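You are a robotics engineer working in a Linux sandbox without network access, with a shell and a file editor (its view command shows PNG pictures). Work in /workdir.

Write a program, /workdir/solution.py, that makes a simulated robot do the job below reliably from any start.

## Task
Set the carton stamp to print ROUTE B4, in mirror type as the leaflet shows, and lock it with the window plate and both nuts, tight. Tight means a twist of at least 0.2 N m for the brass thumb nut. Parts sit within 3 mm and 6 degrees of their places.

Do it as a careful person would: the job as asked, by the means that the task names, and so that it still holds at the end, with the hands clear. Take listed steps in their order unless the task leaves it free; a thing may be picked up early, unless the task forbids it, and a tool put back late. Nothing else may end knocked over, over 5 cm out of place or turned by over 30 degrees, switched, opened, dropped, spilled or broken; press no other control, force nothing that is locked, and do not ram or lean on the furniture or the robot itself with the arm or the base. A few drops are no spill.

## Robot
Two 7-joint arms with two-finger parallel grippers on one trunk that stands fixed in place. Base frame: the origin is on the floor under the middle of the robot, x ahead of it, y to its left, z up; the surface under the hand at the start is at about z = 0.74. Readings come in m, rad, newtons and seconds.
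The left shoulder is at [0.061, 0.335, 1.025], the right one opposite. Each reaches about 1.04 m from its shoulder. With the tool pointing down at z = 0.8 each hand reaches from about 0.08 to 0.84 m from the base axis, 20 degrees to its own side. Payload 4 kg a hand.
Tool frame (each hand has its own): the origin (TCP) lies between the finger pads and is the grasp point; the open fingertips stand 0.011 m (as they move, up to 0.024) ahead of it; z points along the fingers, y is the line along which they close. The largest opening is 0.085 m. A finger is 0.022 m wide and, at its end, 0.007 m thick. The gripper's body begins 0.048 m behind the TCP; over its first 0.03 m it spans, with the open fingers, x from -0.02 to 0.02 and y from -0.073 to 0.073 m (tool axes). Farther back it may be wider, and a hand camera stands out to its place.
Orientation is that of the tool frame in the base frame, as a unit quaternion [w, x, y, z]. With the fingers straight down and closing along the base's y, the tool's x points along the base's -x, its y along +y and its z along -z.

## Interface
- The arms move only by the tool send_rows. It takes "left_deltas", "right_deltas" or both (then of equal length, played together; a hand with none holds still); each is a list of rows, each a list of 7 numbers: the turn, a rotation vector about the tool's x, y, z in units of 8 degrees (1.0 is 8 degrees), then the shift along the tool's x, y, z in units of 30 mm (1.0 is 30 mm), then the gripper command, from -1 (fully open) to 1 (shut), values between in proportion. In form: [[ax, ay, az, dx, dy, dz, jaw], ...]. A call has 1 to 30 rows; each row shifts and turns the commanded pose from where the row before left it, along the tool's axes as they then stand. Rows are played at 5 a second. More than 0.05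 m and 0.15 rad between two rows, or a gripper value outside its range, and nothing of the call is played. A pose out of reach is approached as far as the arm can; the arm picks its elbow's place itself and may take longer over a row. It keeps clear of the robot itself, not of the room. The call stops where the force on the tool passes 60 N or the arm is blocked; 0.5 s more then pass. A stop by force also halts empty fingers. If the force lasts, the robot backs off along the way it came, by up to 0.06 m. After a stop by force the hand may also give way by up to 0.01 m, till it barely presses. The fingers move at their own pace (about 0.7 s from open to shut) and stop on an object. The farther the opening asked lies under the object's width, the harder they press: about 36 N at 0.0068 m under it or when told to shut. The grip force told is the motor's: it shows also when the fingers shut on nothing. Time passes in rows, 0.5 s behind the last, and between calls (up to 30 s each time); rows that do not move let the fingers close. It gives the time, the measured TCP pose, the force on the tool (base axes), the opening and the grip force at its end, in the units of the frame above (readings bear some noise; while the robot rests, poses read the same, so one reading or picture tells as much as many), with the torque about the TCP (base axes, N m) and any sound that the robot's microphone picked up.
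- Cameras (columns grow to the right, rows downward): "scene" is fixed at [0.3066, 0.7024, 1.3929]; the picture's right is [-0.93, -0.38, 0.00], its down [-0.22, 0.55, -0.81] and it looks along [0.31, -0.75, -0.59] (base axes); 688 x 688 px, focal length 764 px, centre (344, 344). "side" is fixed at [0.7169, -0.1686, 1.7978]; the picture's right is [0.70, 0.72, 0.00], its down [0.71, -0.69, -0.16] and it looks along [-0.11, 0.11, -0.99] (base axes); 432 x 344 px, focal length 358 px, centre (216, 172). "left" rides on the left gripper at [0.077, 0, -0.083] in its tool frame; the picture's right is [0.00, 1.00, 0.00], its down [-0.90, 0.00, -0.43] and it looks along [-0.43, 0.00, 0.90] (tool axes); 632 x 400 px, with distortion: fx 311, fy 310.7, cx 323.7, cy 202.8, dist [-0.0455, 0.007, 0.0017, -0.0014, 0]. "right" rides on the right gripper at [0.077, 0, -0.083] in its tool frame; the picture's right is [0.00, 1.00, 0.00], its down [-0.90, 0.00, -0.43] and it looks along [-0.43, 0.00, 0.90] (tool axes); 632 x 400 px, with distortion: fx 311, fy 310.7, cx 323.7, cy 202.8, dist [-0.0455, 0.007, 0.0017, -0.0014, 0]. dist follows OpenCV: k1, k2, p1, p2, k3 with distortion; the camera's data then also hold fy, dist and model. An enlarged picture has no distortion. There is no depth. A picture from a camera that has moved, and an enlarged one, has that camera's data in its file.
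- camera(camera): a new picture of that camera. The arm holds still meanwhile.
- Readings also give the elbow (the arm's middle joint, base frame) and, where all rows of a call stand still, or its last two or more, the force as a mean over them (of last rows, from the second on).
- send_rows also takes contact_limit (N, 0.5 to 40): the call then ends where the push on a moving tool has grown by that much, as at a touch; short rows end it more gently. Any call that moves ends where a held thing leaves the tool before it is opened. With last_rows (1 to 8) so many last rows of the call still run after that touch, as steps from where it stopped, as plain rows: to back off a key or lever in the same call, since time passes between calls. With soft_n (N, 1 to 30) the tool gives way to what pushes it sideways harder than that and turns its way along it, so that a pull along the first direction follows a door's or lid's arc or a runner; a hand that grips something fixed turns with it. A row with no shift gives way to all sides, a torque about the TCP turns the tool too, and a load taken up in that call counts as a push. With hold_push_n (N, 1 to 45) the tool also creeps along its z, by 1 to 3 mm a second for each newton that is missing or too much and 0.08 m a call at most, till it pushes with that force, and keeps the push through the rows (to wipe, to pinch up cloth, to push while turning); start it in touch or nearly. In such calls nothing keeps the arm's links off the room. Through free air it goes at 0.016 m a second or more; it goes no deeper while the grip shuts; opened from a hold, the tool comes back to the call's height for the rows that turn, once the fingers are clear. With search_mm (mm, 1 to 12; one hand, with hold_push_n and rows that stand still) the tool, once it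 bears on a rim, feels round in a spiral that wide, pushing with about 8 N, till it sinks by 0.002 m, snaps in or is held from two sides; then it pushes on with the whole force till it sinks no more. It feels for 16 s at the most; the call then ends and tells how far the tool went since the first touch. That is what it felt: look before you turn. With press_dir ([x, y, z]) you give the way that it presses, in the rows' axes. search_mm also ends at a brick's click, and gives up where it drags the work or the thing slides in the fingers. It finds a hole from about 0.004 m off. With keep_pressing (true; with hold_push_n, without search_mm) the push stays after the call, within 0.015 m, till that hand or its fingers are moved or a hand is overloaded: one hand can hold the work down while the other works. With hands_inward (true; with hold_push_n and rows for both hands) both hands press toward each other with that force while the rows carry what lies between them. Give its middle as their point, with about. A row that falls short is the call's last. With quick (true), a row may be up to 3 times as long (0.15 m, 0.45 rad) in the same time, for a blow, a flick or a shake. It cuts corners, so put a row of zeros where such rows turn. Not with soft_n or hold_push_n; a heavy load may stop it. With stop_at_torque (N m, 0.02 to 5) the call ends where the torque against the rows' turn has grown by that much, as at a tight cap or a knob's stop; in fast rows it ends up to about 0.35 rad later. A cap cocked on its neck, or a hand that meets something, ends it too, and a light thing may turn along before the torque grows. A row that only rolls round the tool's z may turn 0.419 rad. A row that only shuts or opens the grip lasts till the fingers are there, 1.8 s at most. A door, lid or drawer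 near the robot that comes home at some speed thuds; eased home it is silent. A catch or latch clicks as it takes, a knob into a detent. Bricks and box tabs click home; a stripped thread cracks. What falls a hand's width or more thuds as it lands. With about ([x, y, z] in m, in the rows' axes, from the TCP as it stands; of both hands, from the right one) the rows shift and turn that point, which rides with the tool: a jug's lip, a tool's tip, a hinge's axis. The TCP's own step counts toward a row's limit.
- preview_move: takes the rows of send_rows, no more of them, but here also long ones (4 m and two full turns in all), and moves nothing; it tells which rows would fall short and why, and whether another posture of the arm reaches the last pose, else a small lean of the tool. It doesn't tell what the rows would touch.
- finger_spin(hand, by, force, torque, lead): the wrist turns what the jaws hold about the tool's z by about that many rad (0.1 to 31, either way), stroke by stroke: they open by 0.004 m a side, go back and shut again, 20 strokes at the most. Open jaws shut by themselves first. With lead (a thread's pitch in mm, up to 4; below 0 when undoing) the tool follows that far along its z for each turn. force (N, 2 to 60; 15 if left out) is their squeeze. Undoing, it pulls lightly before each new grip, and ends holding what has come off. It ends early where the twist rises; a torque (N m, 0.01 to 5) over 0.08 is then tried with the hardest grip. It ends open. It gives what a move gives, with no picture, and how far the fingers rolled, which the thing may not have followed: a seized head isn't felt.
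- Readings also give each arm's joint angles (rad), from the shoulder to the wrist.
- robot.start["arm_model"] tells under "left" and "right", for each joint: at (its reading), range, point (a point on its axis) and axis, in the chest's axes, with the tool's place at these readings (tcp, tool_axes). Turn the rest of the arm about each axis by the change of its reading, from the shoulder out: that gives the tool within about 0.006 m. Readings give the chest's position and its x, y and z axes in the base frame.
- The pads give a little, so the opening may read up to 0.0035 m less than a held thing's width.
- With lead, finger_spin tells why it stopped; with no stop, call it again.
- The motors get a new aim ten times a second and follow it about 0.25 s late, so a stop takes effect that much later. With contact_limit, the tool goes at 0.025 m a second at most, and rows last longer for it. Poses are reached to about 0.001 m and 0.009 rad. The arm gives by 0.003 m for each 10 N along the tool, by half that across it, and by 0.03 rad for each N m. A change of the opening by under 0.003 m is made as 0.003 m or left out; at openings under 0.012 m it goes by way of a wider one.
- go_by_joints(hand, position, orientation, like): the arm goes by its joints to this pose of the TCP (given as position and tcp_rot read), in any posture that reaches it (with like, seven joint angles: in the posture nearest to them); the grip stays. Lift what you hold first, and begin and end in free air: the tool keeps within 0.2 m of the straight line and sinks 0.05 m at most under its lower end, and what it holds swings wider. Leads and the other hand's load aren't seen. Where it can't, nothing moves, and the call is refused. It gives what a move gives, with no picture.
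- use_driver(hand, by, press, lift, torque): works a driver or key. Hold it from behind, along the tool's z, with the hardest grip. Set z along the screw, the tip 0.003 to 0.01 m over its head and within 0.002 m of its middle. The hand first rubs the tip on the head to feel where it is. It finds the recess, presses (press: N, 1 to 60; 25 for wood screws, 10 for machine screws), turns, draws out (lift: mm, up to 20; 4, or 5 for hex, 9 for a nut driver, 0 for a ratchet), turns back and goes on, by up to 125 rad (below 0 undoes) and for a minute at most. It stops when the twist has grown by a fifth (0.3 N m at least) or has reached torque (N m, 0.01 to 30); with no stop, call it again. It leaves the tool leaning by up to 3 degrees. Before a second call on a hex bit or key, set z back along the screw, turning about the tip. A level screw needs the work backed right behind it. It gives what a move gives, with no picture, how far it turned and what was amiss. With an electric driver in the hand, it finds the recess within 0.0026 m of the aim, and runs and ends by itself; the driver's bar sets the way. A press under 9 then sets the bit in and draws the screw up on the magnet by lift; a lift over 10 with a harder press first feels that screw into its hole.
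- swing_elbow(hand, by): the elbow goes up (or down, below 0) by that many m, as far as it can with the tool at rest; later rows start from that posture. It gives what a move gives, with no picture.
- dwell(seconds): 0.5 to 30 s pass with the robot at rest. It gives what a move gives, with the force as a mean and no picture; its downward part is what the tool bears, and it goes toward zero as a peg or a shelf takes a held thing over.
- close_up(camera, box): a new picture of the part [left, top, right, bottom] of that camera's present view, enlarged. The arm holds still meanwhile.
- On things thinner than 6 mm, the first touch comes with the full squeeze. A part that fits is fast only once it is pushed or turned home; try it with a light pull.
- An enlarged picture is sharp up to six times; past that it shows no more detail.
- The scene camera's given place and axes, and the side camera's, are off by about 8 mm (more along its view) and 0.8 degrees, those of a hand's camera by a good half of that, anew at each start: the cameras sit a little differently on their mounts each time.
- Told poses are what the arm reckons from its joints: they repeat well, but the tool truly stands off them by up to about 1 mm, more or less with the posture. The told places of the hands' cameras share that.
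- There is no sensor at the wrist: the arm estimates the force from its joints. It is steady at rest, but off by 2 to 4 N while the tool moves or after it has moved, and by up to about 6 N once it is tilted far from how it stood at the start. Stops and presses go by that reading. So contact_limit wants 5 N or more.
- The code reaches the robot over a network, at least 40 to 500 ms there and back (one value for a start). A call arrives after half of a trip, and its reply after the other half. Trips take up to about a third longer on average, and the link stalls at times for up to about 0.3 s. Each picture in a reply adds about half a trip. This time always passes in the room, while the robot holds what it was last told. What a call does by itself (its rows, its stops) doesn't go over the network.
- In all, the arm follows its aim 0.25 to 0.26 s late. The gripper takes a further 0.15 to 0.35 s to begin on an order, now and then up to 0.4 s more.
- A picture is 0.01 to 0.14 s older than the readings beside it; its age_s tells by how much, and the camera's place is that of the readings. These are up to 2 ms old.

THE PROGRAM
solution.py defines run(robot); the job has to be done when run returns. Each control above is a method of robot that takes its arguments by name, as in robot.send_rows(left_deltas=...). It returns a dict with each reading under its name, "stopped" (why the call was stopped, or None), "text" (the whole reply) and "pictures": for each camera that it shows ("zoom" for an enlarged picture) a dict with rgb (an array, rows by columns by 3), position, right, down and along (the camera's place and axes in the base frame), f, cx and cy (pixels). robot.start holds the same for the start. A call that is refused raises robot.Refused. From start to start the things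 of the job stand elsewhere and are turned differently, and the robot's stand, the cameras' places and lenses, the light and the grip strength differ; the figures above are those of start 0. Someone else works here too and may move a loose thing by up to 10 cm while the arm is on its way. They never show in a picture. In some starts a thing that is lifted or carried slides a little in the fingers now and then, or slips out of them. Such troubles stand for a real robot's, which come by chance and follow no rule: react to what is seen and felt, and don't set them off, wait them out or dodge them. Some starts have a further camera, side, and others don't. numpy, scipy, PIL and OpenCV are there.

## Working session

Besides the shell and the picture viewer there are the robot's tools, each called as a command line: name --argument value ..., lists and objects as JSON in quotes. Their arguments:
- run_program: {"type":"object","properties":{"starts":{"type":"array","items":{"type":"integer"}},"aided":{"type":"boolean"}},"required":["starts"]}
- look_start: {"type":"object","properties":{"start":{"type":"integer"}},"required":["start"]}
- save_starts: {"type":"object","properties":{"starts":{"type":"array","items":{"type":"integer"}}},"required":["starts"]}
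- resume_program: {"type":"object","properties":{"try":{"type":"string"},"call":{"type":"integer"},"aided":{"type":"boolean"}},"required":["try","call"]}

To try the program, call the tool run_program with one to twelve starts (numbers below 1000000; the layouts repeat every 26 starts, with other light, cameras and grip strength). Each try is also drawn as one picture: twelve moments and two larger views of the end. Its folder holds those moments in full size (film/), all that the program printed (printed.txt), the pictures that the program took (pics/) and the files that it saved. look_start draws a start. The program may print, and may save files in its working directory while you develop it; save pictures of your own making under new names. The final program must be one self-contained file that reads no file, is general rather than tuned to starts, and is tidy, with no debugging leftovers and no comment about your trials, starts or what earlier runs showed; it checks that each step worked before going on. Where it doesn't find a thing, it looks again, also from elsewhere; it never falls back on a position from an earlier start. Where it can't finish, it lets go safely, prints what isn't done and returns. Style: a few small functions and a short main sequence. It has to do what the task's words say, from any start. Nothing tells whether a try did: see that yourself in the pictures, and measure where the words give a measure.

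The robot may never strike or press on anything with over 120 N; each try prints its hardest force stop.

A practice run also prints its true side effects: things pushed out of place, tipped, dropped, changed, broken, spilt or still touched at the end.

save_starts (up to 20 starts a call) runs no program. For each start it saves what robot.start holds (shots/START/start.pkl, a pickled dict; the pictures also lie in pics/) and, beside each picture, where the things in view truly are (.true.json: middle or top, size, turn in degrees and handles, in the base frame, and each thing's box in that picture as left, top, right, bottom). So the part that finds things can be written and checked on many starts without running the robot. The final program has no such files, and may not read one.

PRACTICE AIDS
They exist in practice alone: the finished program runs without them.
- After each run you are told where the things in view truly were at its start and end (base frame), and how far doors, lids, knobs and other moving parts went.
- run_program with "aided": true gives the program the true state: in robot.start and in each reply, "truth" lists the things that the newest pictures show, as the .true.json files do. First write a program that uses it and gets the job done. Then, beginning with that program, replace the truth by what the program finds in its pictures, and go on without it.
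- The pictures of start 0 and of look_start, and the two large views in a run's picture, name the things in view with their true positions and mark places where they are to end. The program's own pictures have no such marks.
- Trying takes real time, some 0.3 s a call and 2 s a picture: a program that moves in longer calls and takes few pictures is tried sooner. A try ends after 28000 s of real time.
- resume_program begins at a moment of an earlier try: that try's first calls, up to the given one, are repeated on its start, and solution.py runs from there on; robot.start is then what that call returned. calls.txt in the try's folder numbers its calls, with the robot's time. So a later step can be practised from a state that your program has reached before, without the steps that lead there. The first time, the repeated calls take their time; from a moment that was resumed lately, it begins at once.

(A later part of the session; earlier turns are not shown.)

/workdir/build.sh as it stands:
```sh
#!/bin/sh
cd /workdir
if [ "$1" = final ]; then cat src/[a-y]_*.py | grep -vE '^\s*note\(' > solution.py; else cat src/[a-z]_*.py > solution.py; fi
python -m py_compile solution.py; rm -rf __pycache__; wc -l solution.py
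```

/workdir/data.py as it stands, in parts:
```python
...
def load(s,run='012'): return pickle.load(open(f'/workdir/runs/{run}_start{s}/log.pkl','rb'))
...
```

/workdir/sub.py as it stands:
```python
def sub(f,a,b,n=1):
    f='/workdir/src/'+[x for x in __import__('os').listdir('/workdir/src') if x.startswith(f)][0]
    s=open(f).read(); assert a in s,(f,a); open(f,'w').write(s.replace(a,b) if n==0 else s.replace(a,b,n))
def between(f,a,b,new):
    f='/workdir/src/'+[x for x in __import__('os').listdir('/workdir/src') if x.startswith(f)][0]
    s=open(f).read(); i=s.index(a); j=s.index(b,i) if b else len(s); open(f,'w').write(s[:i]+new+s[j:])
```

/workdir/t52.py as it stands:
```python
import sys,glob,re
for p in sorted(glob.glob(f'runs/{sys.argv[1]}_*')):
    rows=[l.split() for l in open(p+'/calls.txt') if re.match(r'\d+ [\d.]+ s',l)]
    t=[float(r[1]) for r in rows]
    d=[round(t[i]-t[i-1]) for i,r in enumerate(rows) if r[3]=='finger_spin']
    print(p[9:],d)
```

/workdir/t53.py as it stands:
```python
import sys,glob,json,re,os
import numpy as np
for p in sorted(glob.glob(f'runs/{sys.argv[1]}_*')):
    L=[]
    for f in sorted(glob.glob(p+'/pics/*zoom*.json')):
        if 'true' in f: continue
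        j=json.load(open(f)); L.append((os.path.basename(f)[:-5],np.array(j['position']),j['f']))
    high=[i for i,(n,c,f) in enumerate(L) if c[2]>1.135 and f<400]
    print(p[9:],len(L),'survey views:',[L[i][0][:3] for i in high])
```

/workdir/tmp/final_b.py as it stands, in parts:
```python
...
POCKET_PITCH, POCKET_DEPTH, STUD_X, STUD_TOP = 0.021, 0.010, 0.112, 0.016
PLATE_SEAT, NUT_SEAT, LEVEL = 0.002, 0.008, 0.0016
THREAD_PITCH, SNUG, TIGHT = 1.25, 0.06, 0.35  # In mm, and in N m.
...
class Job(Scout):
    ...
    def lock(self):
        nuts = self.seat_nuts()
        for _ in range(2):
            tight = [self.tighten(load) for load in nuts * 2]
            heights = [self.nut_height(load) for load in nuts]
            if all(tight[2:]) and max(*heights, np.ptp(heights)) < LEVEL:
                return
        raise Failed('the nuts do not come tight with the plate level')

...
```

```bash
cd /workdir && python - <<'EOF'
from sub import *
sub('a', 'PLATE_SEAT, NUT_SEAT, LEVEL = 0.002, 0.008, 0.0016', 'PLATE_SEAT, NUT_SEAT, LEVEL, TIPPED = 0.002, 0.008, 0.0016, 0.0025')
sub('f', 'if all(tight[2:]) and max(*heights, np.ptp(heights)) < LEVEL:', 'if all(tight[2:]) and max(heights) < LEVEL and np.ptp(heights) < TIPPED:')
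EOF
./build.sh final && awk 'length>120' solution.py | wc -l && grep -n 'note(' solution.py && diff tmp/final_b.py solution.py; cp solution.py tmp/final_c.py; md5sum solution.py
```

```text
1398 solution.py
0
857:    def note(self, new):
1056:                    bench.note(plate)
1067:                        bench.note(thing)
1081:            self.bench.note(thing)
22c22
< PLATE_SEAT, NUT_SEAT, LEVEL = 0.002, 0.008, 0.0016
---
> PLATE_SEAT, NUT_SEAT, LEVEL, TIPPED = 0.002, 0.008, 0.0016, 0.0025
294c294
<     """The stamp's pose and the error in the camera's mount, from views of the pockets; or None."""
---
>     """The stamp's pose and the error in the camera's mount, from views of the pockets."""
304c304
<         return None
---
>         raise Failed('too few views show the pockets')
505c505
< HOME_JOINTS = (-0.4, 0.45, -0.5, 1.6, 0.25, 1.2, 0.9)
---
> HOME_JOINTS = np.array([-0.4, 0.45, -0.5, 1.6, 0.25, 1.2, 0.9])
551a552,556
>     @property
>     def flipped(self):
>         """Whether the shoulder or the wrist is bent over backward, which leaves other joints near their ends."""
>         return min(self.joints[1], self.joints[5]) < 0
> 
650c655
<         """Goes home; by its joints where the wrist has flipped over or the straight way does not lead there."""
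---
>         """Goes home; by its joints where the arm is flipped or the straight way does not lead there."""
652c657
<         if gap(self.at, self.home)[0] > 0.01 and self.joints[5] > 0:
---
>         if gap(self.at, self.home)[0] > 0.01 and not self.flipped:
655c660
<         if gap(self.at, self.home)[0] > 0.01 or abs(np.subtract(self.joints, HOME_JOINTS)).max() > 1.2:
---
>         if self.flipped or gap(self.at, self.home)[0] > 0.01 or abs(self.joints - HOME_JOINTS).max() > 1.2:
659c664
<                                                   orientation=[w, x, y, z], like=list(HOME_JOINTS)))
---
>                                                   orientation=[w, x, y, z], like=HOME_JOINTS.tolist()))
1002c1007
<         if hand.joints[5] < 0:
---
>         if hand.flipped:
1031,1035c1036,1040
<                 for offset, yaw, tilt in CALIBRATION:
<                     hand.move(tool(stamp[:3, 3] + np.multiply(offset, (1, hand.side, 1)), yaw * hand.side, tilt))
<                     views.append(hand.look(stamp[:3, 3], 0.11))
<                 if measured := calibrate(views, stamp):
<                     hand.stamp, hand.correction = measured
---
>                 with contextlib.suppress(Failed):
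>                     for offset, yaw, tilt in CALIBRATION:
>                         hand.move(tool(stamp[:3, 3] + np.multiply(offset, (1, hand.side, 1)), yaw * hand.side, tilt))
>                         views.append(hand.look(stamp[:3, 3], 0.11))
>                     hand.stamp, hand.correction = calibrate(views, stamp)
1037c1042,1043
<         raise Failed('the stamp is not in sight')
---
>                 hand.park()
>         raise Failed('the stamp cannot be made out')
1363c1369
<             if all(tight[2:]) and max(*heights, np.ptp(heights)) < LEVEL:
---
>             if all(tight[2:]) and max(heights) < LEVEL and np.ptp(heights) < TIPPED:
9ab340fae847b1f5cb8f8eac20999370  solution.py
```

run_program --starts '[7006,7007,7008,7009,7010,7011,7012,7013,7014,7015,7016,7017]' --aided false

```text
start 7006: the program ran to its end; ended at 1461 s after 403 calls; force stops 0; side effects: none; picture: runs/046_start7006/film.png
truly, at the start (base frame, m): letter r block middle [0.624, 0.229, 0.758], turned 130.0 degrees; letter o block middle [0.72, -0.186, 0.758], turned -69.0 degrees; letter u block middle [0.539, 0.015, 0.758], turned -152.0 degrees; letter t block middle [0.927, 0.294, 0.758], turned -133.0 degrees; letter e block middle [0.558, 0.084, 0.758], turned -17.0 degrees; letter b block middle [0.637, 0.334, 0.758], turned 17.0 degrees; figure four block middle [0.59, -0.163, 0.758], turned 144.0 degrees; window plate middle [0.795, 0.02, 0.757], turned -90.0 degrees; brass thumb nut middle [0.487, 0.148, 0.746], turned 116.0 degrees; brass thumb nut middle [0.56, -0.077, 0.746], turned 18.0 degrees; figure two block middle [0.675, 0.22, 0.758], turned -96.0 degrees; carton stamp middle [0.665, 0.02, 0.795], turned -90.0 degrees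; letter a block middle [0.755, 0.22, 0.758], turned -88.0 degrees; arch post middle [0.77, 0.458, 0.817], turned 90.0 degrees; black thumb nut middle [0.575, 0.532, 0.746], turned 90.0 degrees; black thumb nut middle [0.633, 0.532, 0.746], turned 90.0 degrees
truly, at the end (base frame, m): letter r block middle [0.664, -0.044, 0.832], turned -90.0 degrees; letter o block middle [0.665, -0.022, 0.832], turned -90.0 degrees; letter u block middle [0.665, -0.001, 0.832], turned -90.0 degrees; letter t block middle [0.665, 0.02, 0.832], turned -90.0 degrees; letter e block middle [0.665, 0.041, 0.832], turned -90.0 degrees; letter b block middle [0.665, 0.062, 0.832], turned -90.0 degrees; figure four block middle [0.665, 0.082, 0.832], turned -90.0 degrees; window plate middle [0.664, 0.019, 0.829], turned -90.0 degrees; brass thumb nut middle [0.665, -0.092, 0.838], turned 123.0 degrees; brass thumb nut middle [0.666, 0.132, 0.838], turned -11.0 degrees; black thumb nut middle [0.575, 0.532, 0.746], turned 90.0 degrees; black thumb nut middle [0.575, 0.59, 0.746], turned 90.0 degrees; figure seven block middle [0.635, -0.24, 0.758], turned -95.0 degrees; black thumb nut middle [0.633, 0.532, 0.746], turned 90.0 degrees; black thumb nut middle [0.633, 0.59, 0.746], turned 90.0 degrees; figure two block middle [0.675, 0.22, 0.758], turned -96.0 degrees
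The stamp is set to ROUTE B4 and locked.

start 7007: the program ran to its end; ended at 1556 s after 465 calls; force stops 0; side effects: none; picture: runs/046_start7007/film.png
truly, at the start (base frame, m): letter r block middle [0.705, 0.344, 0.758], turned -3.0 degrees; letter o block middle [0.449, -0.136, 0.758], turned 20.0 degrees; letter u block middle [0.774, -0.252, 0.758], turned -50.0 degrees; letter t block middle [0.506, 0.17, 0.758], turned 46.0 degrees; letter e block middle [0.665, -0.178, 0.758], turned -141.0 degrees; letter b block middle [0.739, 0.155, 0.758], turned -17.0 degrees; figure four block middle [0.73, -0.158, 0.758], turned -58.0 degrees; window plate middle [0.795, 0.02, 0.757], turned -90.0 degrees; brass thumb nut middle [0.62, 0.282, 0.746], turned 123.0 degrees; brass thumb nut middle [0.539, -0.054, 0.746], turned -44.0 degrees; figure two block middle [0.675, 0.22, 0.758], turned -96.0 degrees; carton stamp middle [0.665, 0.02, 0.795], turned -90.0 degrees; figure seven block middle [0.635, -0.24, 0.758], turned -95.0 degrees; letter a block middle [0.755, 0.22, 0.758], turned -88.0 degrees; arch post middle [0.77, 0.458, 0.817], turned 90.0 degrees; black thumb nut middle [0.575, 0.532, 0.746], turned 90.0 degrees
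truly, at the end (base frame, m): letter r block middle [0.665, -0.042, 0.832], turned -91.0 degrees; letter o block middle [0.665, -0.021, 0.832], turned -90.0 degrees; letter u block middle [0.664, -0.001, 0.832], turned -90.0 degrees; letter t block middle [0.664, 0.02, 0.832], turned -90.0 degrees; letter e block middle [0.664, 0.041, 0.832], turned -90.0 degrees; letter b block middle [0.664, 0.062, 0.832], turned -89.0 degrees; figure four block middle [0.664, 0.083, 0.832], turned -90.0 degrees; window plate middle [0.664, 0.02, 0.829], turned -90.0 degrees; brass thumb nut middle [0.664, 0.133, 0.838], turned 54.0 degrees; brass thumb nut middle [0.665, -0.091, 0.838], turned 10.0 degrees; black thumb nut middle [0.575, 0.532, 0.746], turned 90.0 degrees; figure seven block middle [0.635, -0.24, 0.758], turned -95.0 degrees; black thumb nut middle [0.575, 0.59, 0.746], turned 90.0 degrees; black thumb nut middle [0.633, 0.532, 0.746], turned 90.0 degrees; black thumb nut middle [0.633, 0.59, 0.746], turned 90.0 degrees; figure two block middle [0.675, 0.22, 0.758], turned -96.0 degrees
Stopped: the nuts do not come tight with the plate level. Not done: tightening the nuts, tidying up.

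start 7008: the program ran to its end; ended at 1379 s after 384 calls; force stops 0; side effects: none; picture: runs/046_start7008/film.png
truly, at the start (base frame, m): letter r block middle [0.68, 0.26, 0.758], turned 76.0 degrees; letter o block middle [0.475, -0.044, 0.758], turned 32.0 degrees; letter u block middle [0.739, 0.122, 0.758], turned 179.0 degrees; letter t block middle [0.561, -0.118, 0.758], turned -180.0 degrees; letter e block middle [0.602, -0.087, 0.758], turned -31.0 degrees; letter b block middle [0.565, 0.23, 0.758], turned 31.0 degrees; figure four block middle [0.474, -0.161, 0.758], turned 57.0 degrees; window plate middle [0.795, -0.03, 0.757], turned -90.0 degrees; brass thumb nut middle [0.56, 0.162, 0.746], turned -54.0 degrees; brass thumb nut middle [0.478, 0.049, 0.746], turned -138.0 degrees; figure two block middle [0.675, 0.17, 0.758], turned -96.0 degrees; carton stamp middle [0.665, -0.03, 0.795], turned -90.0 degrees; figure seven block middle [0.635, -0.29, 0.758], turned -95.0 degrees
truly, at the end (base frame, m): letter r block middle [0.664, -0.094, 0.832], turned -90.0 degrees; letter o block middle [0.665, -0.073, 0.832], turned -90.0 degrees; letter u block middle [0.665, -0.051, 0.832], turned -90.0 degrees; letter t block middle [0.665, -0.03, 0.832], turned -90.0 degrees; letter e block middle [0.665, -0.01, 0.832], turned -90.0 degrees; letter b block middle [0.665, 0.011, 0.832], turned -90.0 degrees; figure four block middle [0.665, 0.032, 0.832], turned -90.0 degrees; window plate middle [0.664, -0.031, 0.829], turned -90.0 degrees; brass thumb nut middle [0.665, 0.082, 0.838], turned -92.0 degrees; brass thumb nut middle [0.665, -0.142, 0.838], turned -124.0 degrees; black thumb nut middle [0.575,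 0.482, 0.746], turned 90.0 degrees; black thumb nut middle [0.575, 0.54, 0.746], turned 90.0 degrees; figure seven block middle [0.635, -0.29, 0.758], turned -95.0 degrees; black thumb nut middle [0.633, 0.482, 0.746], turned 90.0 degrees; black thumb nut middle [0.633, 0.54, 0.746], turned 90.0 degrees; arch beam middle [0.697, 0.453, 0.748], turned -90.0 degrees
The stamp is set to ROUTE B4 and locked.

start 7009: the program ran to its end; ended at 1146 s after 402 calls; force stops 0; side effects: none; picture: runs/046_start7009/film.png
truly, at the start (base frame, m): letter r block middle [0.734, 0.339, 0.758], turned -124.0 degrees; letter o block middle [0.678, -0.234, 0.758], turned -180.0 degrees; letter u block middle [0.609, -0.385, 0.758], turned -40.0 degrees; letter t block middle [0.568, -0.043, 0.758], turned -150.0 degrees; letter e block middle [0.579, -0.137, 0.758], turned 141.0 degrees; letter b block middle [0.494, -0.053, 0.758], turned 142.0 degrees; figure four block middle [0.747, -0.175, 0.758], turned 18.0 degrees; window plate middle [0.795, 0.02, 0.757], turned -90.0 degrees; brass thumb nut middle [0.509, -0.119, 0.746], turned -81.0 degrees; brass thumb nut middle [0.604, 0.307, 0.746], turned -55.0 degrees; carton stamp middle [0.665, 0.02, 0.795], turned -90.0 degrees; figure two block middle [0.675, 0.22, 0.758], turned -96.0 degrees; letter a block middle [0.755, 0.22, 0.758], turned -88.0 degrees; figure seven block middle [0.635, -0.24, 0.758], turned -95.0 degrees; arch post middle [0.77, 0.458, 0.817], turned 90.0 degrees
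truly, at the end (base frame, m): letter r block middle [0.664, -0.043, 0.832], turned -91.0 degrees; letter o block middle [0.665, -0.021, 0.832], turned -90.0 degrees; letter u block middle [0.664, -0.001, 0.832], turned -90.0 degrees; letter t block middle [0.665, 0.02, 0.832], turned -90.0 degrees; letter e block middle [0.665, 0.042, 0.832], turned -90.0 degrees; letter b block middle [0.665, 0.062, 0.832], turned -90.0 degrees; figure four block middle [0.665, 0.083, 0.832], turned -90.0 degrees; window plate middle [0.664, 0.02, 0.829], turned -90.0 degrees; brass thumb nut middle [0.665, -0.092, 0.838], turned -54.0 degrees; brass thumb nut middle [0.665, 0.132, 0.838], turned -61.0 degrees; black thumb nut middle [0.575, 0.532, 0.746], turned 90.0 degrees; black thumb nut middle [0.575, 0.59, 0.746], turned 90.0 degrees; figure seven block middle [0.635, -0.24, 0.758], turned -95.0 degrees; black thumb nut middle [0.633, 0.532, 0.746], turned 90.0 degrees; black thumb nut middle [0.633, 0.59, 0.746], turned 90.0 degrees; arch beam middle [0.697, 0.503, 0.748], turned -90.0 degrees
The stamp is set to ROUTE B4 and locked.

start 7010: the program ran to its end; ended at 1336 s after 413 calls; force stops 0; side effects: none; picture: runs/046_start7010/film.png
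truly, at the start (base frame, m): letter r block middle [0.622, 0.305, 0.758], turned -110.0 degrees; letter o block middle [0.53, -0.024, 0.758], turned 8.0 degrees; letter u block middle [0.481, -0.054, 0.758], turned 123.0 degrees; letter t block middle [0.764, 0.408, 0.758], turned 90.0 degrees; letter e block middle [0.74, 0.049, 0.758], turned 161.0 degrees; letter b block middle [0.602, 0.357, 0.758], turned -135.0 degrees; figure four block middle [0.524, -0.18, 0.758], turned -121.0 degrees; window plate middle [0.795, 0.07, 0.757], turned -90.0 degrees; brass thumb nut middle [0.702, 0.38, 0.746], turned -127.0 degrees; brass thumb nut middle [0.471, 0.041, 0.746], turned -171.0 degrees; figure seven block middle [0.635, -0.19, 0.758], turned -95.0 degrees; carton stamp middle [0.665, 0.07, 0.795], turned -90.0 degrees; figure two block middle [0.675, 0.27, 0.758], turned -96.0 degrees
truly, at the end (base frame, m): letter r block middle [0.665, 0.007, 0.832], turned -91.0 degrees; letter o block middle [0.665, 0.028, 0.832], turned -91.0 degrees; letter u block middle [0.665, 0.049, 0.832], turned -90.0 degrees; letter t block middle [0.665, 0.07, 0.832], turned -90.0 degrees; letter e block middle [0.665, 0.091, 0.832], turned -90.0 degrees; letter b block middle [0.665, 0.112, 0.832], turned -90.0 degrees; figure four block middle [0.665, 0.133, 0.832], turned -91.0 degrees; window plate middle [0.665, 0.07, 0.829], turned -91.0 degrees; brass thumb nut middle [0.665, -0.042, 0.838], turned -101.0 degrees; brass thumb nut middle [0.666, 0.182, 0.838], turned -143.0 degrees; black thumb nut middle [0.575, 0.582, 0.746], turned 90.0 degrees; figure two block middle [0.675, 0.27, 0.758], turned -96.0 degrees; figure seven block middle [0.635, -0.19, 0.758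], turned -95.0 degrees; black thumb nut middle [0.633, 0.582, 0.746], turned 90.0 degrees; black thumb nut middle [0.575, 0.64, 0.746], turned 90.0 degrees; arch beam middle [0.697, 0.553, 0.748], turned -90.0 degrees
The stamp is set to ROUTE B4 and locked.

start 7011: the program ran to its end; ended at 1300 s after 399 calls; force stops 0; side effects: none; picture: runs/046_start7011/film.png
truly, at the start (base frame, m): letter r block middle [0.609, 0.206, 0.758], turned -74.0 degrees; letter o block middle [0.784, 0.11, 0.758], turned -88.0 degrees; letter u block middle [0.578, 0.15, 0.758], turned 162.0 degrees; letter t block middle [0.629, 0.32, 0.758], turned 2.0 degrees; letter e block middle [0.641, 0.101, 0.758], turned 163.0 degrees; letter b block middle [0.537, 0.232, 0.758], turned 69.0 degrees; figure four block middle [0.745, -0.178, 0.758], turned -88.0 degrees; window plate middle [0.845, 0.07, 0.757], turned -90.0 degrees; brass thumb nut middle [0.617, -0.141, 0.746], turned 150.0 degrees; brass thumb nut middle [0.591, 0.052, 0.746], turned -15.0 degrees; figure seven block middle [0.685, -0.19, 0.758], turned -95.0 degrees; carton stamp middle [0.715, 0.07, 0.795], turned -90.0 degrees; figure two block middle [0.725, 0.27, 0.758], turned -96.0 degrees; letter a block middle [0.805, 0.27, 0.758], turned -88.0 degrees
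truly, at the end (base frame, m): letter r block middle [0.714, 0.007, 0.832], turned -91.0 degrees; letter o block middle [0.715, 0.029, 0.832], turned -90.0 degrees; letter u block middle [0.715, 0.05, 0.832], turned -90.0 degrees; letter t block middle [0.715, 0.071, 0.832], turned -90.0 degrees; letter e block middle [0.715, 0.092, 0.832], turned -90.0 degrees; letter b block middle [0.715, 0.113, 0.832], turned -91.0 degrees; figure four block middle [0.715, 0.134, 0.832], turned -90.0 degrees; window plate middle [0.715, 0.07, 0.829], turned -91.0 degrees; brass thumb nut middle [0.715, -0.042, 0.838], turned 157.0 degrees; brass thumb nut middle [0.715, 0.182, 0.838], turned -52.0 degrees; black thumb nut middle [0.625, 0.582, 0.746], turned 90.0 degrees; figure two block middle [0.725, 0.27, 0.758], turned -96.0 degrees; black thumb nut middle [0.625, 0.64, 0.746], turned 90.0 degrees; black thumb nut middle [0.683, 0.582, 0.746], turned 90.0 degrees; figure seven block middle [0.685, -0.19, 0.758], turned -95.0 degrees; black thumb nut middle [0.683, 0.64, 0.746], turned 90.0 degrees
The stamp is set to ROUTE B4 and locked.

start 7012: the program ran to its end; ended at 1167 s after 385 calls; force stops 0; side effects: none; picture: runs/046_start7012/film.png
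truly, at the start (base frame, m): letter r block middle [0.451, 0.255, 0.758], turned 129.0 degrees; letter o block middle [0.745, -0.321, 0.758], turned 32.0 degrees; letter u block middle [0.763, -0.217, 0.758], turned -148.0 degrees; letter t block middle [0.584, 0.367, 0.758], turned -175.0 degrees; letter e block middle [0.554, 0.035, 0.758], turned 155.0 degrees; letter b block middle [0.616, 0.318, 0.758], turned 141.0 degrees; figure four block middle [0.564, -0.082, 0.758], turned 32.0 degrees; window plate middle [0.795, 0.02, 0.757], turned -90.0 degrees; brass thumb nut middle [0.578, 0.188, 0.746], turned 54.0 degrees; brass thumb nut middle [0.742, -0.147, 0.746], turned 129.0 degrees; carton stamp middle [0.665, 0.02, 0.795], turned -90.0 degrees; figure seven block middle [0.635, -0.24, 0.758], turned -95.0 degrees; figure two block middle [0.675, 0.22, 0.758], turned -96.0 degrees
truly, at the end (base frame, m): letter r block middle [0.664, -0.043, 0.832], turned -90.0 degrees; letter o block middle [0.664, -0.022, 0.832], turned -90.0 degrees; letter u block middle [0.664, -0.001, 0.832], turned -91.0 degrees; letter t block middle [0.664, 0.02, 0.832], turned -90.0 degrees; letter e block middle [0.664, 0.041, 0.832], turned -90.0 degrees; letter b block middle [0.664, 0.062, 0.832], turned -90.0 degrees; figure four block middle [0.664, 0.083, 0.832], turned -90.0 degrees; window plate middle [0.664, 0.02, 0.829], turned -90.0 degrees; brass thumb nut middle [0.664, 0.132, 0.838], turned 21.0 degrees; brass thumb nut middle [0.665, -0.092, 0.838], turned 51.0 degrees; black thumb nut middle [0.575, 0.532, 0.746], turned 90.0 degrees; black thumb nut middle [0.575, 0.59, 0.746], turned 90.0 degrees; figure seven block middle [0.635, -0.24, 0.758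], turned -95.0 degrees; black thumb nut middle [0.633, 0.532, 0.746], turned 90.0 degrees; black thumb nut middle [0.633, 0.59, 0.746], turned 90.0 degrees; figure two block middle [0.675, 0.22, 0.758], turned -96.0 degrees
The stamp is set to ROUTE B4 and locked.

start 7013: the program ran to its end; ended at 1183 s after 397 calls; force stops 0; side effects: none; picture: runs/046_start7013/film.png
truly, at the start (base frame, m): letter r block middle [0.664, 0.343, 0.758], turned -71.0 degrees; letter o block middle [0.491, -0.092, 0.758], turned -122.0 degrees; letter u block middle [0.741, -0.304, 0.758], turned -27.0 degrees; letter t block middle [0.573, 0.039, 0.758], turned -169.0 degrees; letter e block middle [0.754, -0.223, 0.758], turned -32.0 degrees; letter b block middle [0.816, 0.32, 0.758], turned 98.0 degrees; figure four block middle [0.523, -0.247, 0.758], turned 123.0 degrees; window plate middle [0.794, 0.025, 0.757], turned -89.0 degrees; brass thumb nut middle [0.563, -0.088, 0.746], turned 60.0 degrees; brass thumb nut middle [0.505, 0.144, 0.746], turned -88.0 degrees; figure seven block middle [0.635, -0.24, 0.758], turned -95.0 degrees; carton stamp middle [0.665, 0.02, 0.795], turned -90.0 degrees; figure two block middle [0.675, 0.22, 0.758], turned -96.0 degrees
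truly, at the end (base frame, m): letter r block middle [0.664, -0.043, 0.832], turned -90.0 degrees; letter o block middle [0.665, -0.021, 0.832], turned -90.0 degrees; letter u block middle [0.665, 0.0, 0.832], turned -89.0 degrees; letter t block middle [0.665, 0.02, 0.832], turned -89.0 degrees; letter e block middle [0.665, 0.041, 0.832], turned -89.0 degrees; letter b block middle [0.665, 0.063, 0.832], turned -90.0 degrees; figure four block middle [0.665, 0.083, 0.832], turned -91.0 degrees; window plate middle [0.664, 0.02, 0.829], turned -90.0 degrees; brass thumb nut middle [0.665, -0.092, 0.838], turned 86.0 degrees; brass thumb nut middle [0.665, 0.132, 0.838], turned -131.0 degrees; black thumb nut middle [0.575, 0.532, 0.746], turned 90.0 degrees; black thumb nut middle [0.575, 0.59, 0.746], turned 90.0 degrees; figure seven block middle [0.635, -0.24, 0.758], turned -95.0 degrees; black thumb nut middle [0.633, 0.532, 0.746], turned 90.0 degrees; black thumb nut middle [0.633, 0.59, 0.746], turned 90.0 degrees; figure two block middle [0.675, 0.22, 0.758], turned -96.0 degrees
The stamp is set to ROUTE B4 and locked.

start 7014: the program ran to its end; ended at 1259 s after 386 calls; force stops 0; side effects: none; picture: runs/046_start7014/film.png
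truly, at the start (base frame, m): letter r block middle [0.729, 0.376, 0.758], turned -62.0 degrees; letter o block middle [0.524, 0.021, 0.758], turned 176.0 degrees; letter u block middle [0.743, -0.151, 0.758], turned 171.0 degrees; letter t block middle [0.734, 0.266, 0.758], turned 122.0 degrees; letter e block middle [0.635, -0.271, 0.758], turned 107.0 degrees; letter b block middle [0.678, 0.442, 0.758], turned 137.0 degrees; figure four block middle [0.713, -0.085, 0.758], turned -83.0 degrees; window plate middle [0.798, 0.12, 0.757], turned -89.0 degrees; brass thumb nut middle [0.54, 0.106, 0.746], turned -23.0 degrees; brass thumb nut middle [0.571, 0.266, 0.746], turned -160.0 degrees; carton stamp middle [0.665, 0.12, 0.795], turned -90.0 degrees; figure seven block middle [0.635, -0.14, 0.758], turned -95.0 degrees
truly, at the end (base frame, m): letter r block middle [0.665, 0.057, 0.832], turned -91.0 degrees; letter o block middle [0.665, 0.079, 0.832], turned -90.0 degrees; letter u block middle [0.665, 0.099, 0.832], turned -90.0 degrees; letter t block middle [0.665, 0.12, 0.832], turned -90.0 degrees; letter e block middle [0.665, 0.141, 0.832], turned -90.0 degrees; letter b block middle [0.665, 0.162, 0.832], turned -90.0 degrees; figure four block middle [0.666, 0.183, 0.832], turned -90.0 degrees; window plate middle [0.665, 0.12, 0.829], turned -90.0 degrees; brass thumb nut middle [0.665, 0.008, 0.838], turned -26.0 degrees; brass thumb nut middle [0.665, 0.232, 0.838], turned 130.0 degrees; figure two block middle [0.675, 0.32, 0.758], turned -96.0 degrees; black thumb nut middle [0.575, 0.632, 0.746], turned 90.0 degrees; black thumb nut middle [0.633, 0.632, 0.746], turned 90.0 degrees; figure seven block middle [0.635, -0.14, 0.758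], turned -95.0 degrees; carton stamp middle [0.665, 0.12, 0.795], turned -90.0 degrees; letter a block middle [0.755, 0.32, 0.758], turned -88.0 degrees
The stamp is set to ROUTE B4 and locked.

start 7015: the program ran to its end; ended at 1281 s after 405 calls; force stops 0; side effects: none; picture: runs/046_start7015/film.png
truly, at the start (base frame, m): letter r block middle [0.526, 0.208, 0.758], turned 42.0 degrees; letter o block middle [0.497, 0.043, 0.758], turned 2.0 degrees; letter u block middle [0.456, -0.129, 0.758], turned 104.0 degrees; letter t block middle [0.747, -0.095, 0.758], turned 2.0 degrees; letter e block middle [0.811, -0.249, 0.758], turned -19.0 degrees; letter b block middle [0.748, 0.189, 0.758], turned 132.0 degrees; figure four block middle [0.544, -0.197, 0.758], turned -176.0 degrees; window plate middle [0.795, -0.08, 0.757], turned -90.0 degrees; brass thumb nut middle [0.428, 0.069, 0.746], turned 161.0 degrees; brass thumb nut middle [0.506, -0.148, 0.746], turned 124.0 degrees; figure seven block middle [0.635, -0.34, 0.758], turned -95.0 degrees; carton stamp middle [0.665, -0.08, 0.795], turned -90.0 degrees; figure two block middle [0.675, 0.12, 0.758], turned -96.0 degrees
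truly, at the end (base frame, m): letter r block middle [0.664, -0.143, 0.832], turned -91.0 degrees; letter o block middle [0.665, -0.122, 0.832], turned -90.0 degrees; letter u block middle [0.665, -0.101, 0.832], turned -90.0 degrees; letter t block middle [0.665, -0.08, 0.832], turned -90.0 degrees; letter e block middle [0.665, -0.059, 0.832], turned -90.0 degrees; letter b block middle [0.665, -0.038, 0.832], turned -90.0 degrees; figure four block middle [0.665, -0.017, 0.832], turned -90.0 degrees; window plate middle [0.665, -0.081, 0.829], turned -90.0 degrees; brass thumb nut middle [0.665, -0.192, 0.838], turned 138.0 degrees; brass thumb nut middle [0.665, 0.032, 0.838], turned -161.0 degrees; black thumb nut middle [0.575, 0.432, 0.746], turned 90.0 degrees; black thumb nut middle [0.575, 0.49, 0.746], turned 90.0 degrees; figure seven block middle [0.635, -0.34, 0.758], turned -95.0 degrees; black thumb nut middle [0.633, 0.432, 0.746], turned 90.0 degrees; black thumb nut middle [0.633, 0.49, 0.746], turned 90.0 degrees; arch beam middle [0.697, 0.403, 0.748], turned -90.0 degrees
The stamp is set to ROUTE B4 and locked.

start 7016: the program ran to its end; ended at 1240 s after 423 calls; force stops 0; side effects: none; picture: runs/046_start7016/film.png
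truly, at the start (base frame, m): letter r block middle [0.566, 0.066, 0.758], turned -38.0 degrees; letter o block middle [0.521, -0.173, 0.758], turned -73.0 degrees; letter u block middle [0.586, 0.008, 0.758], turned -87.0 degrees; letter t block middle [0.536, 0.225, 0.758], turned 142.0 degrees; letter e block middle [0.74, -0.112, 0.758], turned 35.0 degrees; letter b block middle [0.707, 0.321, 0.758], turned 157.0 degrees; figure four block middle [0.693, -0.184, 0.758], turned -95.0 degrees; window plate middle [0.795, 0.02, 0.757], turned -90.0 degrees; brass thumb nut middle [0.484, -0.073, 0.746], turned -173.0 degrees; brass thumb nut middle [0.582, -0.041, 0.746], turned -26.0 degrees; figure seven block middle [0.635, -0.24, 0.758], turned -95.0 degrees; carton stamp middle [0.665, 0.02, 0.795], turned -90.0 degrees; figure two block middle [0.675, 0.22, 0.758], turned -96.0 degrees; letter a block middle [0.755, 0.22, 0.758], turned -88.0 degrees
truly, at the end (base frame, m): letter r block middle [0.664, -0.043, 0.832], turned -90.0 degrees; letter o block middle [0.665, -0.022, 0.832], turned -90.0 degrees; letter u block middle [0.665, 0.0, 0.832], turned -90.0 degrees; letter t block middle [0.665, 0.02, 0.832], turned -90.0 degrees; letter e block middle [0.665, 0.041, 0.832], turned -90.0 degrees; letter b block middle [0.665, 0.062, 0.832], turned -90.0 degrees; figure four block middle [0.665, 0.083, 0.832], turned -90.0 degrees; window plate middle [0.664, 0.021, 0.829], turned -90.0 degrees; brass thumb nut middle [0.665, -0.092, 0.838], turned 157.0 degrees; brass thumb nut middle [0.664, 0.132, 0.838], turned -47.0 degrees; black thumb nut middle [0.575, 0.532, 0.746], turned 90.0 degrees; black thumb nut middle [0.575, 0.59, 0.746],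 turned 90.0 degrees; black thumb nut middle [0.633, 0.532, 0.746], turned 90.0 degrees; figure seven block middle [0.635, -0.24, 0.758], turned -95.0 degrees; black thumb nut middle [0.633, 0.59, 0.746], turned 90.0 degrees; figure two block middle [0.675, 0.22, 0.758], turned -96.0 degrees
The stamp is set to ROUTE B4 and locked.

start 7017: the program ran to its end; ended at 1197 s after 387 calls; force stops 0; side effects: none; picture: runs/046_start7017/film.png
truly, at the start (base frame, m): letter r block middle [0.603, 0.331, 0.758], turned -126.0 degrees; letter o block middle [0.431, -0.09, 0.758], turned -77.0 degrees; letter u block middle [0.544, -0.003, 0.758], turned -67.0 degrees; letter t block middle [0.734, -0.1, 0.758], turned -55.0 degrees; letter e block middle [0.583, -0.103, 0.758], turned 35.0 degrees; letter b block middle [0.576, 0.157, 0.758], turned 179.0 degrees; figure four block middle [0.75, -0.227, 0.758], turned -119.0 degrees; window plate middle [0.795, -0.03, 0.757], turned -90.0 degrees; brass thumb nut middle [0.577, 0.098, 0.746], turned 111.0 degrees; brass thumb nut middle [0.469, 0.002, 0.746], turned 79.0 degrees; figure seven block middle [0.635, -0.29, 0.758], turned -95.0 degrees; carton stamp middle [0.665, -0.03, 0.795], turned -90.0 degrees; figure two block middle [0.675, 0.17, 0.758], turned -96.0 degrees; black thumb nut middle [0.575, 0.482, 0.746], turned 90.0 degrees; arch post middle [0.77, 0.408, 0.817], turned 90.0 degrees; black thumb nut middle [0.633, 0.482, 0.746], turned 90.0 degrees
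truly, at the end (base frame, m): letter r block middle [0.664, -0.093, 0.832], turned -90.0 degrees; letter o block middle [0.665, -0.072, 0.832], turned -89.0 degrees; letter u block middle [0.664, -0.051, 0.832], turned -90.0 degrees; letter t block middle [0.664, -0.03, 0.832], turned -90.0 degrees; letter e block middle [0.664, -0.009, 0.832], turned -90.0 degrees; letter b block middle [0.665, 0.012, 0.832], turned -90.0 degrees; figure four block middle [0.664, 0.033, 0.832], turned -90.0 degrees; window plate middle [0.664, -0.03, 0.829], turned -90.0 degrees; brass thumb nut middle [0.665, 0.082, 0.838], turned 40.0 degrees; brass thumb nut middle [0.665, -0.142, 0.838], turned 102.0 degrees; black thumb nut middle [0.575, 0.482, 0.746], turned 90.0 degrees; black thumb nut middle [0.575, 0.54, 0.746], turned 90.0 degrees; figure seven block middle [0.635, -0.29, 0.758], turned -95.0 degrees; black thumb nut middle [0.633, 0.482, 0.746], turned 90.0 degrees; black thumb nut middle [0.633, 0.54, 0.746], turned 90.0 degrees; arch beam middle [0.697, 0.453, 0.748], turned -90.0 degrees
The stamp is set to ROUTE B4 and locked.
```

```bash
cd /workdir && python t52.py 046; python t53.py 046; grep -n finger_spin runs/046_start7007/calls.txt | cut -d: -f2 | tr '\n' ';'; ./build.sh
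```

```text
start7006 [50, 60, 62, 33, 27, 70, 68, 67, 29, 56, 16, 57]
start7007 [62, 60, 62, 42, 27, 66, 61, 72, 42, 18, 27, 53, 16, 24, 13, 13, 13, 13, 13, 13]
start7008 [60, 60, 58, 32, 28, 63, 62, 65, 19, 18, 14, 41, 49]
start7009 [54, 60, 54, 31, 27, 68, 71, 67, 18, 15, 13, 14]
start7010 [61, 60, 68, 44, 28, 68, 62, 70, 19, 15, 16, 17]
start7011 [67, 66, 62, 33, 27, 63, 61, 62, 12, 18, 15, 16, 17]
start7012 [58, 60, 60, 32, 28, 69, 60, 60, 15, 17, 16, 13, 14]
start7013 [61, 50, 61, 33, 27, 61, 62, 65, 18, 18, 16, 14]
start7014 [62, 61, 62, 32, 28, 65, 69, 64, 19, 15, 15, 15]
start7015 [54, 62, 56, 33, 27, 68, 62, 68, 18, 17, 14, 16]
start7016 [61, 59, 61, 30, 27, 68, 60, 70, 19, 14, 16, 15]
start7017 [58, 57, 56, 32, 28, 66, 65, 67, 18, 18, 15, 13]
start7006 70 survey views: ['006', '026', '042', '052', '079', '081']
start7007 61 survey views: ['009', '029', '042', '052', '078', '081']
start7008 62 survey views: ['009', '029', '043', '052', '079', '083']
start7009 67 survey views: ['009', '028', '039', '052', '078', '083']
start7010 91 survey views: ['006', '026', '038', '048', '074', '077', '286', '342', '365', '457', '464', '466']
start7011 65 survey views: ['008', '028', '044', '051', '077', '080']
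start7012 64 survey views: ['006', '025', '038', '048', '074', '079']
start7013 67 survey views: ['009', '029', '042', '051', '077', '080']
start7014 63 survey views: ['009', '029', '044', '052', '078', '082']
start7015 81 survey views: ['009', '029', '050', '059', '085', '090']
start7016 73 survey views: ['008', '027', '039', '050', '076', '080']
start7017 63 survey views: ['009', '029', '040', '050', '076', '080']
248 509.5 s finger_spin;256 583.3 s finger_spin;264 659.2 s finger_spin;272 715.2 s finger_spin;283 760.7 s finger_spin;300 855.0 s finger_spin;306 923.8 s finger_spin;312 1007.0 s finger_spin;336 1095.9 s finger_spin;344 1129.5 s finger_spin;356 1176.9 s finger_spin;364 1244.6 s finger_spin;375 1279.6 s finger_spin;383 1317.9 s finger_spin;392 1348.9 s finger_spin;400 1376.1 s finger_spin;422 1433.3 s finger_spin;430 1462.4 s finger_spin;438 1489.0 s finger_spin;446 1516.2 s finger_spin;1487 solution.py
```

run_program --starts '[7007]' --aided true

```text
start 7007: the program ran to its end; ended at 1586 s after 477 calls; force stops 0; side effects: none; picture: runs/047_start7007/film.png
truly, at the start (base frame, m): letter r block middle [0.705, 0.344, 0.758], turned -3.0 degrees; letter o block middle [0.449, -0.136, 0.758], turned 20.0 degrees; letter u block middle [0.774, -0.252, 0.758], turned -50.0 degrees; letter t block middle [0.506, 0.17, 0.758], turned 46.0 degrees; letter e block middle [0.665, -0.178, 0.758], turned -141.0 degrees; letter b block middle [0.739, 0.155, 0.758], turned -17.0 degrees; figure four block middle [0.73, -0.158, 0.758], turned -58.0 degrees; window plate middle [0.795, 0.02, 0.757], turned -90.0 degrees; brass thumb nut middle [0.62, 0.282, 0.746], turned 123.0 degrees; brass thumb nut middle [0.539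, -0.054, 0.746], turned -44.0 degrees; figure two block middle [0.675, 0.22, 0.758], turned -96.0 degrees; carton stamp middle [0.665, 0.02, 0.795], turned -90.0 degrees; figure seven block middle [0.635, -0.24, 0.758], turned -95.0 degrees; letter a block middle [0.755, 0.22, 0.758], turned -88.0 degrees; arch post middle [0.77, 0.458, 0.817], turned 90.0 degrees; black thumb nut middle [0.575, 0.532, 0.746], turned 90.0 degrees
truly, at the end (base frame, m): letter r block middle [0.665, -0.044, 0.832], turned -90.0 degrees; letter o block middle [0.665, -0.023, 0.832], turned -90.0 degrees; letter u block middle [0.665, -0.002, 0.832], turned -90.0 degrees; letter t block middle [0.664, 0.019, 0.832], turned -90.0 degrees; letter e block middle [0.664, 0.041, 0.832], turned -90.0 degrees; letter b block middle [0.664, 0.061, 0.832], turned -90.0 degrees; figure four block middle [0.664, 0.082, 0.832], turned -90.0 degrees; window plate middle [0.664, 0.019, 0.829], turned -90.0 degrees; brass thumb nut middle [0.664, 0.132, 0.838], turned 47.0 degrees; brass thumb nut middle [0.665, -0.092, 0.838], turned 34.0 degrees; black thumb nut middle [0.575, 0.532, 0.746], turned 90.0 degrees; figure seven block middle [0.635, -0.24, 0.758], turned -95.0 degrees; black thumb nut middle [0.575, 0.59, 0.746], turned 90.0 degrees; black thumb nut middle [0.633, 0.532, 0.746], turned 90.0 degrees; black thumb nut middle [0.633, 0.59, 0.746], turned 90.0 degrees; figure two block middle [0.675, 0.22, 0.758], turned -96.0 degrees
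Stopped: the nuts do not come tight with the plate level. Not done: tightening the nuts, tidying up.
```

```bash
cd /workdir && grep -E "spin|height|LOST|FAILED|gripped nut" runs/047_start7007/dev.txt | cut -c1-120 | tail -34; python - <<'EOF'
import pickle, numpy as np
np.set_printoptions(precision=4, suppress=True, linewidth=200)
for run in ('047_start7007','045_start19'):
    L = pickle.load(open(f'/workdir/runs/{run}/log.pkl','rb'))
    for h,(w,c,s) in L['cal'].items(): print(h, s[:3,3], c[:3,3])
    prev=None; last=None
    for e in L['log']:
        if e[0]=='send_rows':
            side='left' if 'left_deltas' in e[2] else 'right'
            if 'contact_limit' in e[2]: touch=(e[1], side, np.array(e[3][side+'_position']), np.array(last[side+'_ft_force']), np.array(e[3][side+'_ft_force']), e[3][side+'_grip_width'], e[3]['stopped'][:70] if e[3]['stopped'] else None)
        if e[0]!='note' and 'left_position' in e[3]: last=e[3]
        if e[0]=='note' and e[2][0]=='height': print('%.1f'%e[2][1], *touch)
EOF
```

```text
#255 t519 spin 12.5 0.06 12.5  0.0384 63
#263 t596 spin 12.5 0.06 12.5  0.038 57.8
#271 t673 spin 12.5 0.06 12.5  0.0372 57.5
#279 t721 spin 12.5 0.06 4.625 the twist at the wrist rose to the torque asked for 0.0365 59.3
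#285 t732 height -1.814
#290 t767 spin -5.5 1 -5.498  0.0372 60.8
#302 t786 gripped nut 0.0253 [ 0.1 -0.2  0. ]
#307 t861 spin 12.5 0.06 12.5  0.0376 63.99
#313 t930 spin 12.5 0.06 12.5  0.0376 57.99
#319 t1007 spin 12.5 0.06 11.89 the twist at the wrist rose to the torque asked for 0.038 59.49
#325 t1018 height -5.631
#332 t1033 height -0.6137
#338 t1046 height -5.631
#343 t1095 STOP finger_spin the grip shut on nothing
#343 t1095 spin -12.5 1 -6.981 the grip shut on nothing 0 65.59
#351 t1127 spin 12.5 0.06 1.798 the twist at the wrist rose to the torque asked for 0.0369 60.2
#357 t1139 height -0.9137
#362 t1173 spin -5.5 1 -5.498  0.0388 61.5
#370 t1238 spin 12.5 0.06 7.767 the twist at the wrist rose to the torque asked for 0.0376 59.89
#376 t1249 height -6.031
#381 t1275 spin 7 0.35 1.868 the twist at the wrist rose to the torque asked for 0.038 59.89
#389 t1322 spin 7 0.35 3.508 the twist at the wrist rose to the torque asked for 0.0391 60
#397 t1350 spin 7 0.35 0.035 the twist at the wrist rose to the torque asked for 0.0369 60.59
#405 t1379 spin 7 0.35 0.367 the twist at the wrist rose to the torque asked for 0.0391 60
#413 t1396 height -6.031
#420 t1410 height -0.6137
#427 t1438 STOP finger_spin the grip shut on nothing
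#427 t1438 spin 7 0.35 0.017 the grip shut on nothing 0 62.99
#433 t1460 spin 7 0.35 0.035 the twist at the wrist rose to the torque asked for 0.0372 60.29
#441 t1488 spin 7 0.35 0.017 the twist at the wrist rose to the torque asked for 0.0388 60.9
#449 t1515 spin 7 0.35 0.017 the twist at the wrist rose to the torque asked for 0.0372 60.49
#457 t1546 spin 7 0.35 0.785 the twist at the wrist rose to the torque asked for 0.0391 60.6
#465 t1563 height -5.731
#473 t1579 height -0.5137
left [0.6653 0.0197 0.824 ] [ 0.0018 -0.0019 -0.0167]
right [0.6652 0.0203 0.824 ] [-0.0011  0.0015  0.0032]
-0.5 239 right [0.6654 0.0212 0.8557] [ 0.6 -1.5 -0.7] [ 0.2 -2.1  5.7] 0.0283 None
-1.8 284 right [ 0.666  -0.092   0.8676] [ 0.5 -1.3  1.1] [-1.3 -1.4  6.3] 0.0 None
-5.6 324 left [0.6648 0.131  0.8688] [ 1.4 -0.7  2. ] [1.1 0.4 1.9] 0.0 None
-0.6 331 right [ 0.6649 -0.0922  0.8688] [ 1.3  0.4 -0.8] [ 2.  -1.2  1. ] 0.0 stopped in row 11 (right hand): the force on the tool changed by as mu
-5.6 337 left [0.6647 0.1313 0.8688] [0.7 0.5 1.2] [-0.1 -0.6  2.9] 0.0 None
-0.9 356 right [ 0.6657 -0.0916  0.8685] [ 1.6 -1.5 -0.4] [ 1.  -1.9  1. ] 0.0 stopped in row 11 (right hand): the force on the tool changed by as mu
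-6.0 375 left [0.6644 0.131  0.8684] [0.5 0.  1.6] [ 1.  -0.3  1.4] 0.0 None
-6.0 412 left [0.6648 0.1315 0.8684] [1.6 0.  1.5] [ 0.6 -0.1  2.5] 0.0 None
-0.6 419 right [ 0.6654 -0.0922  0.8688] [ 2.  -1.1 -0.5] [ 0.9 -1.4  0.7] 0.0 stopped in row 11 (right hand): the force on the tool changed by as mu
-5.7 464 left [0.6645 0.1318 0.8687] [1.  1.3 1. ] [0.3 0.  1.9] 0.0 None
-0.5 471 right [ 0.6658 -0.0919  0.8689] [ 1.3 -1.6 -0.4] [ 0.  -2.7  6.7] 0.0 None
left [0.666  0.0203 0.824 ] [-0.0016 -0.0012 -0.0133]
right [0.665  0.0201 0.824 ] [ 0.0035 -0.0025 -0.0025]
-0.7 289 right [0.6649 0.021  0.8555] [-0.8 -0.7  1.4] [-0.6 -1.7  6. ] 0.0284 None
-2.0 335 right [ 0.6649 -0.092   0.8674] [ 0.3 -0.6  1.8] [-0.9 -2.5  6.4] 0.0 None
-2.3 375 left [0.6652 0.1316 0.8687] [-0.2 -0.7  2.6] [-3.2 -1.3  8.4] 0.0 None
-0.6 382 right [ 0.6654 -0.0907  0.8688] [0.8 0.2 1.2] [-1.3 -1.4  7.4] 0.0 None
-2.2 389 left [0.6652 0.1319 0.8688] [-0.7 -0.3  2.4] [ 0.  -0.5  7.4] 0.0 None
-1.3 410 right [ 0.6649 -0.092   0.8681] [ 1.5 -0.8 -1.7] [0.9 0.  2.2] 0.0 stopped in row 11 (right hand): the force on the tool changed by as mu
-2.5 435 left [0.6649 0.1324 0.8685] [-0.3 -2.5  1.8] [-1.5 -1.2  6.3] 0.0 None
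-2.5 473 left [0.6657 0.1323 0.8685] [0.  0.1 2.7] [0.2 0.3 7.2] 0.0 None
-0.9 480 right [ 0.6654 -0.0916  0.8685] [ 2.4 -1.4  1.8] [ 0.  -1.4  6.6] 0.0 None
-2.5 519 left [0.6657 0.1317 0.8685] [ 0.6 -0.5  0.5] [-0.3 -0.2  5.2] 0.0 None
-0.8 526 right [ 0.6649 -0.0918  0.8686] [ 0.3  0.7 -0.4] [ 0.6 -1.3  2. ] 0.0 stopped in row 11 (right hand): the force on the tool changed by as mu
```

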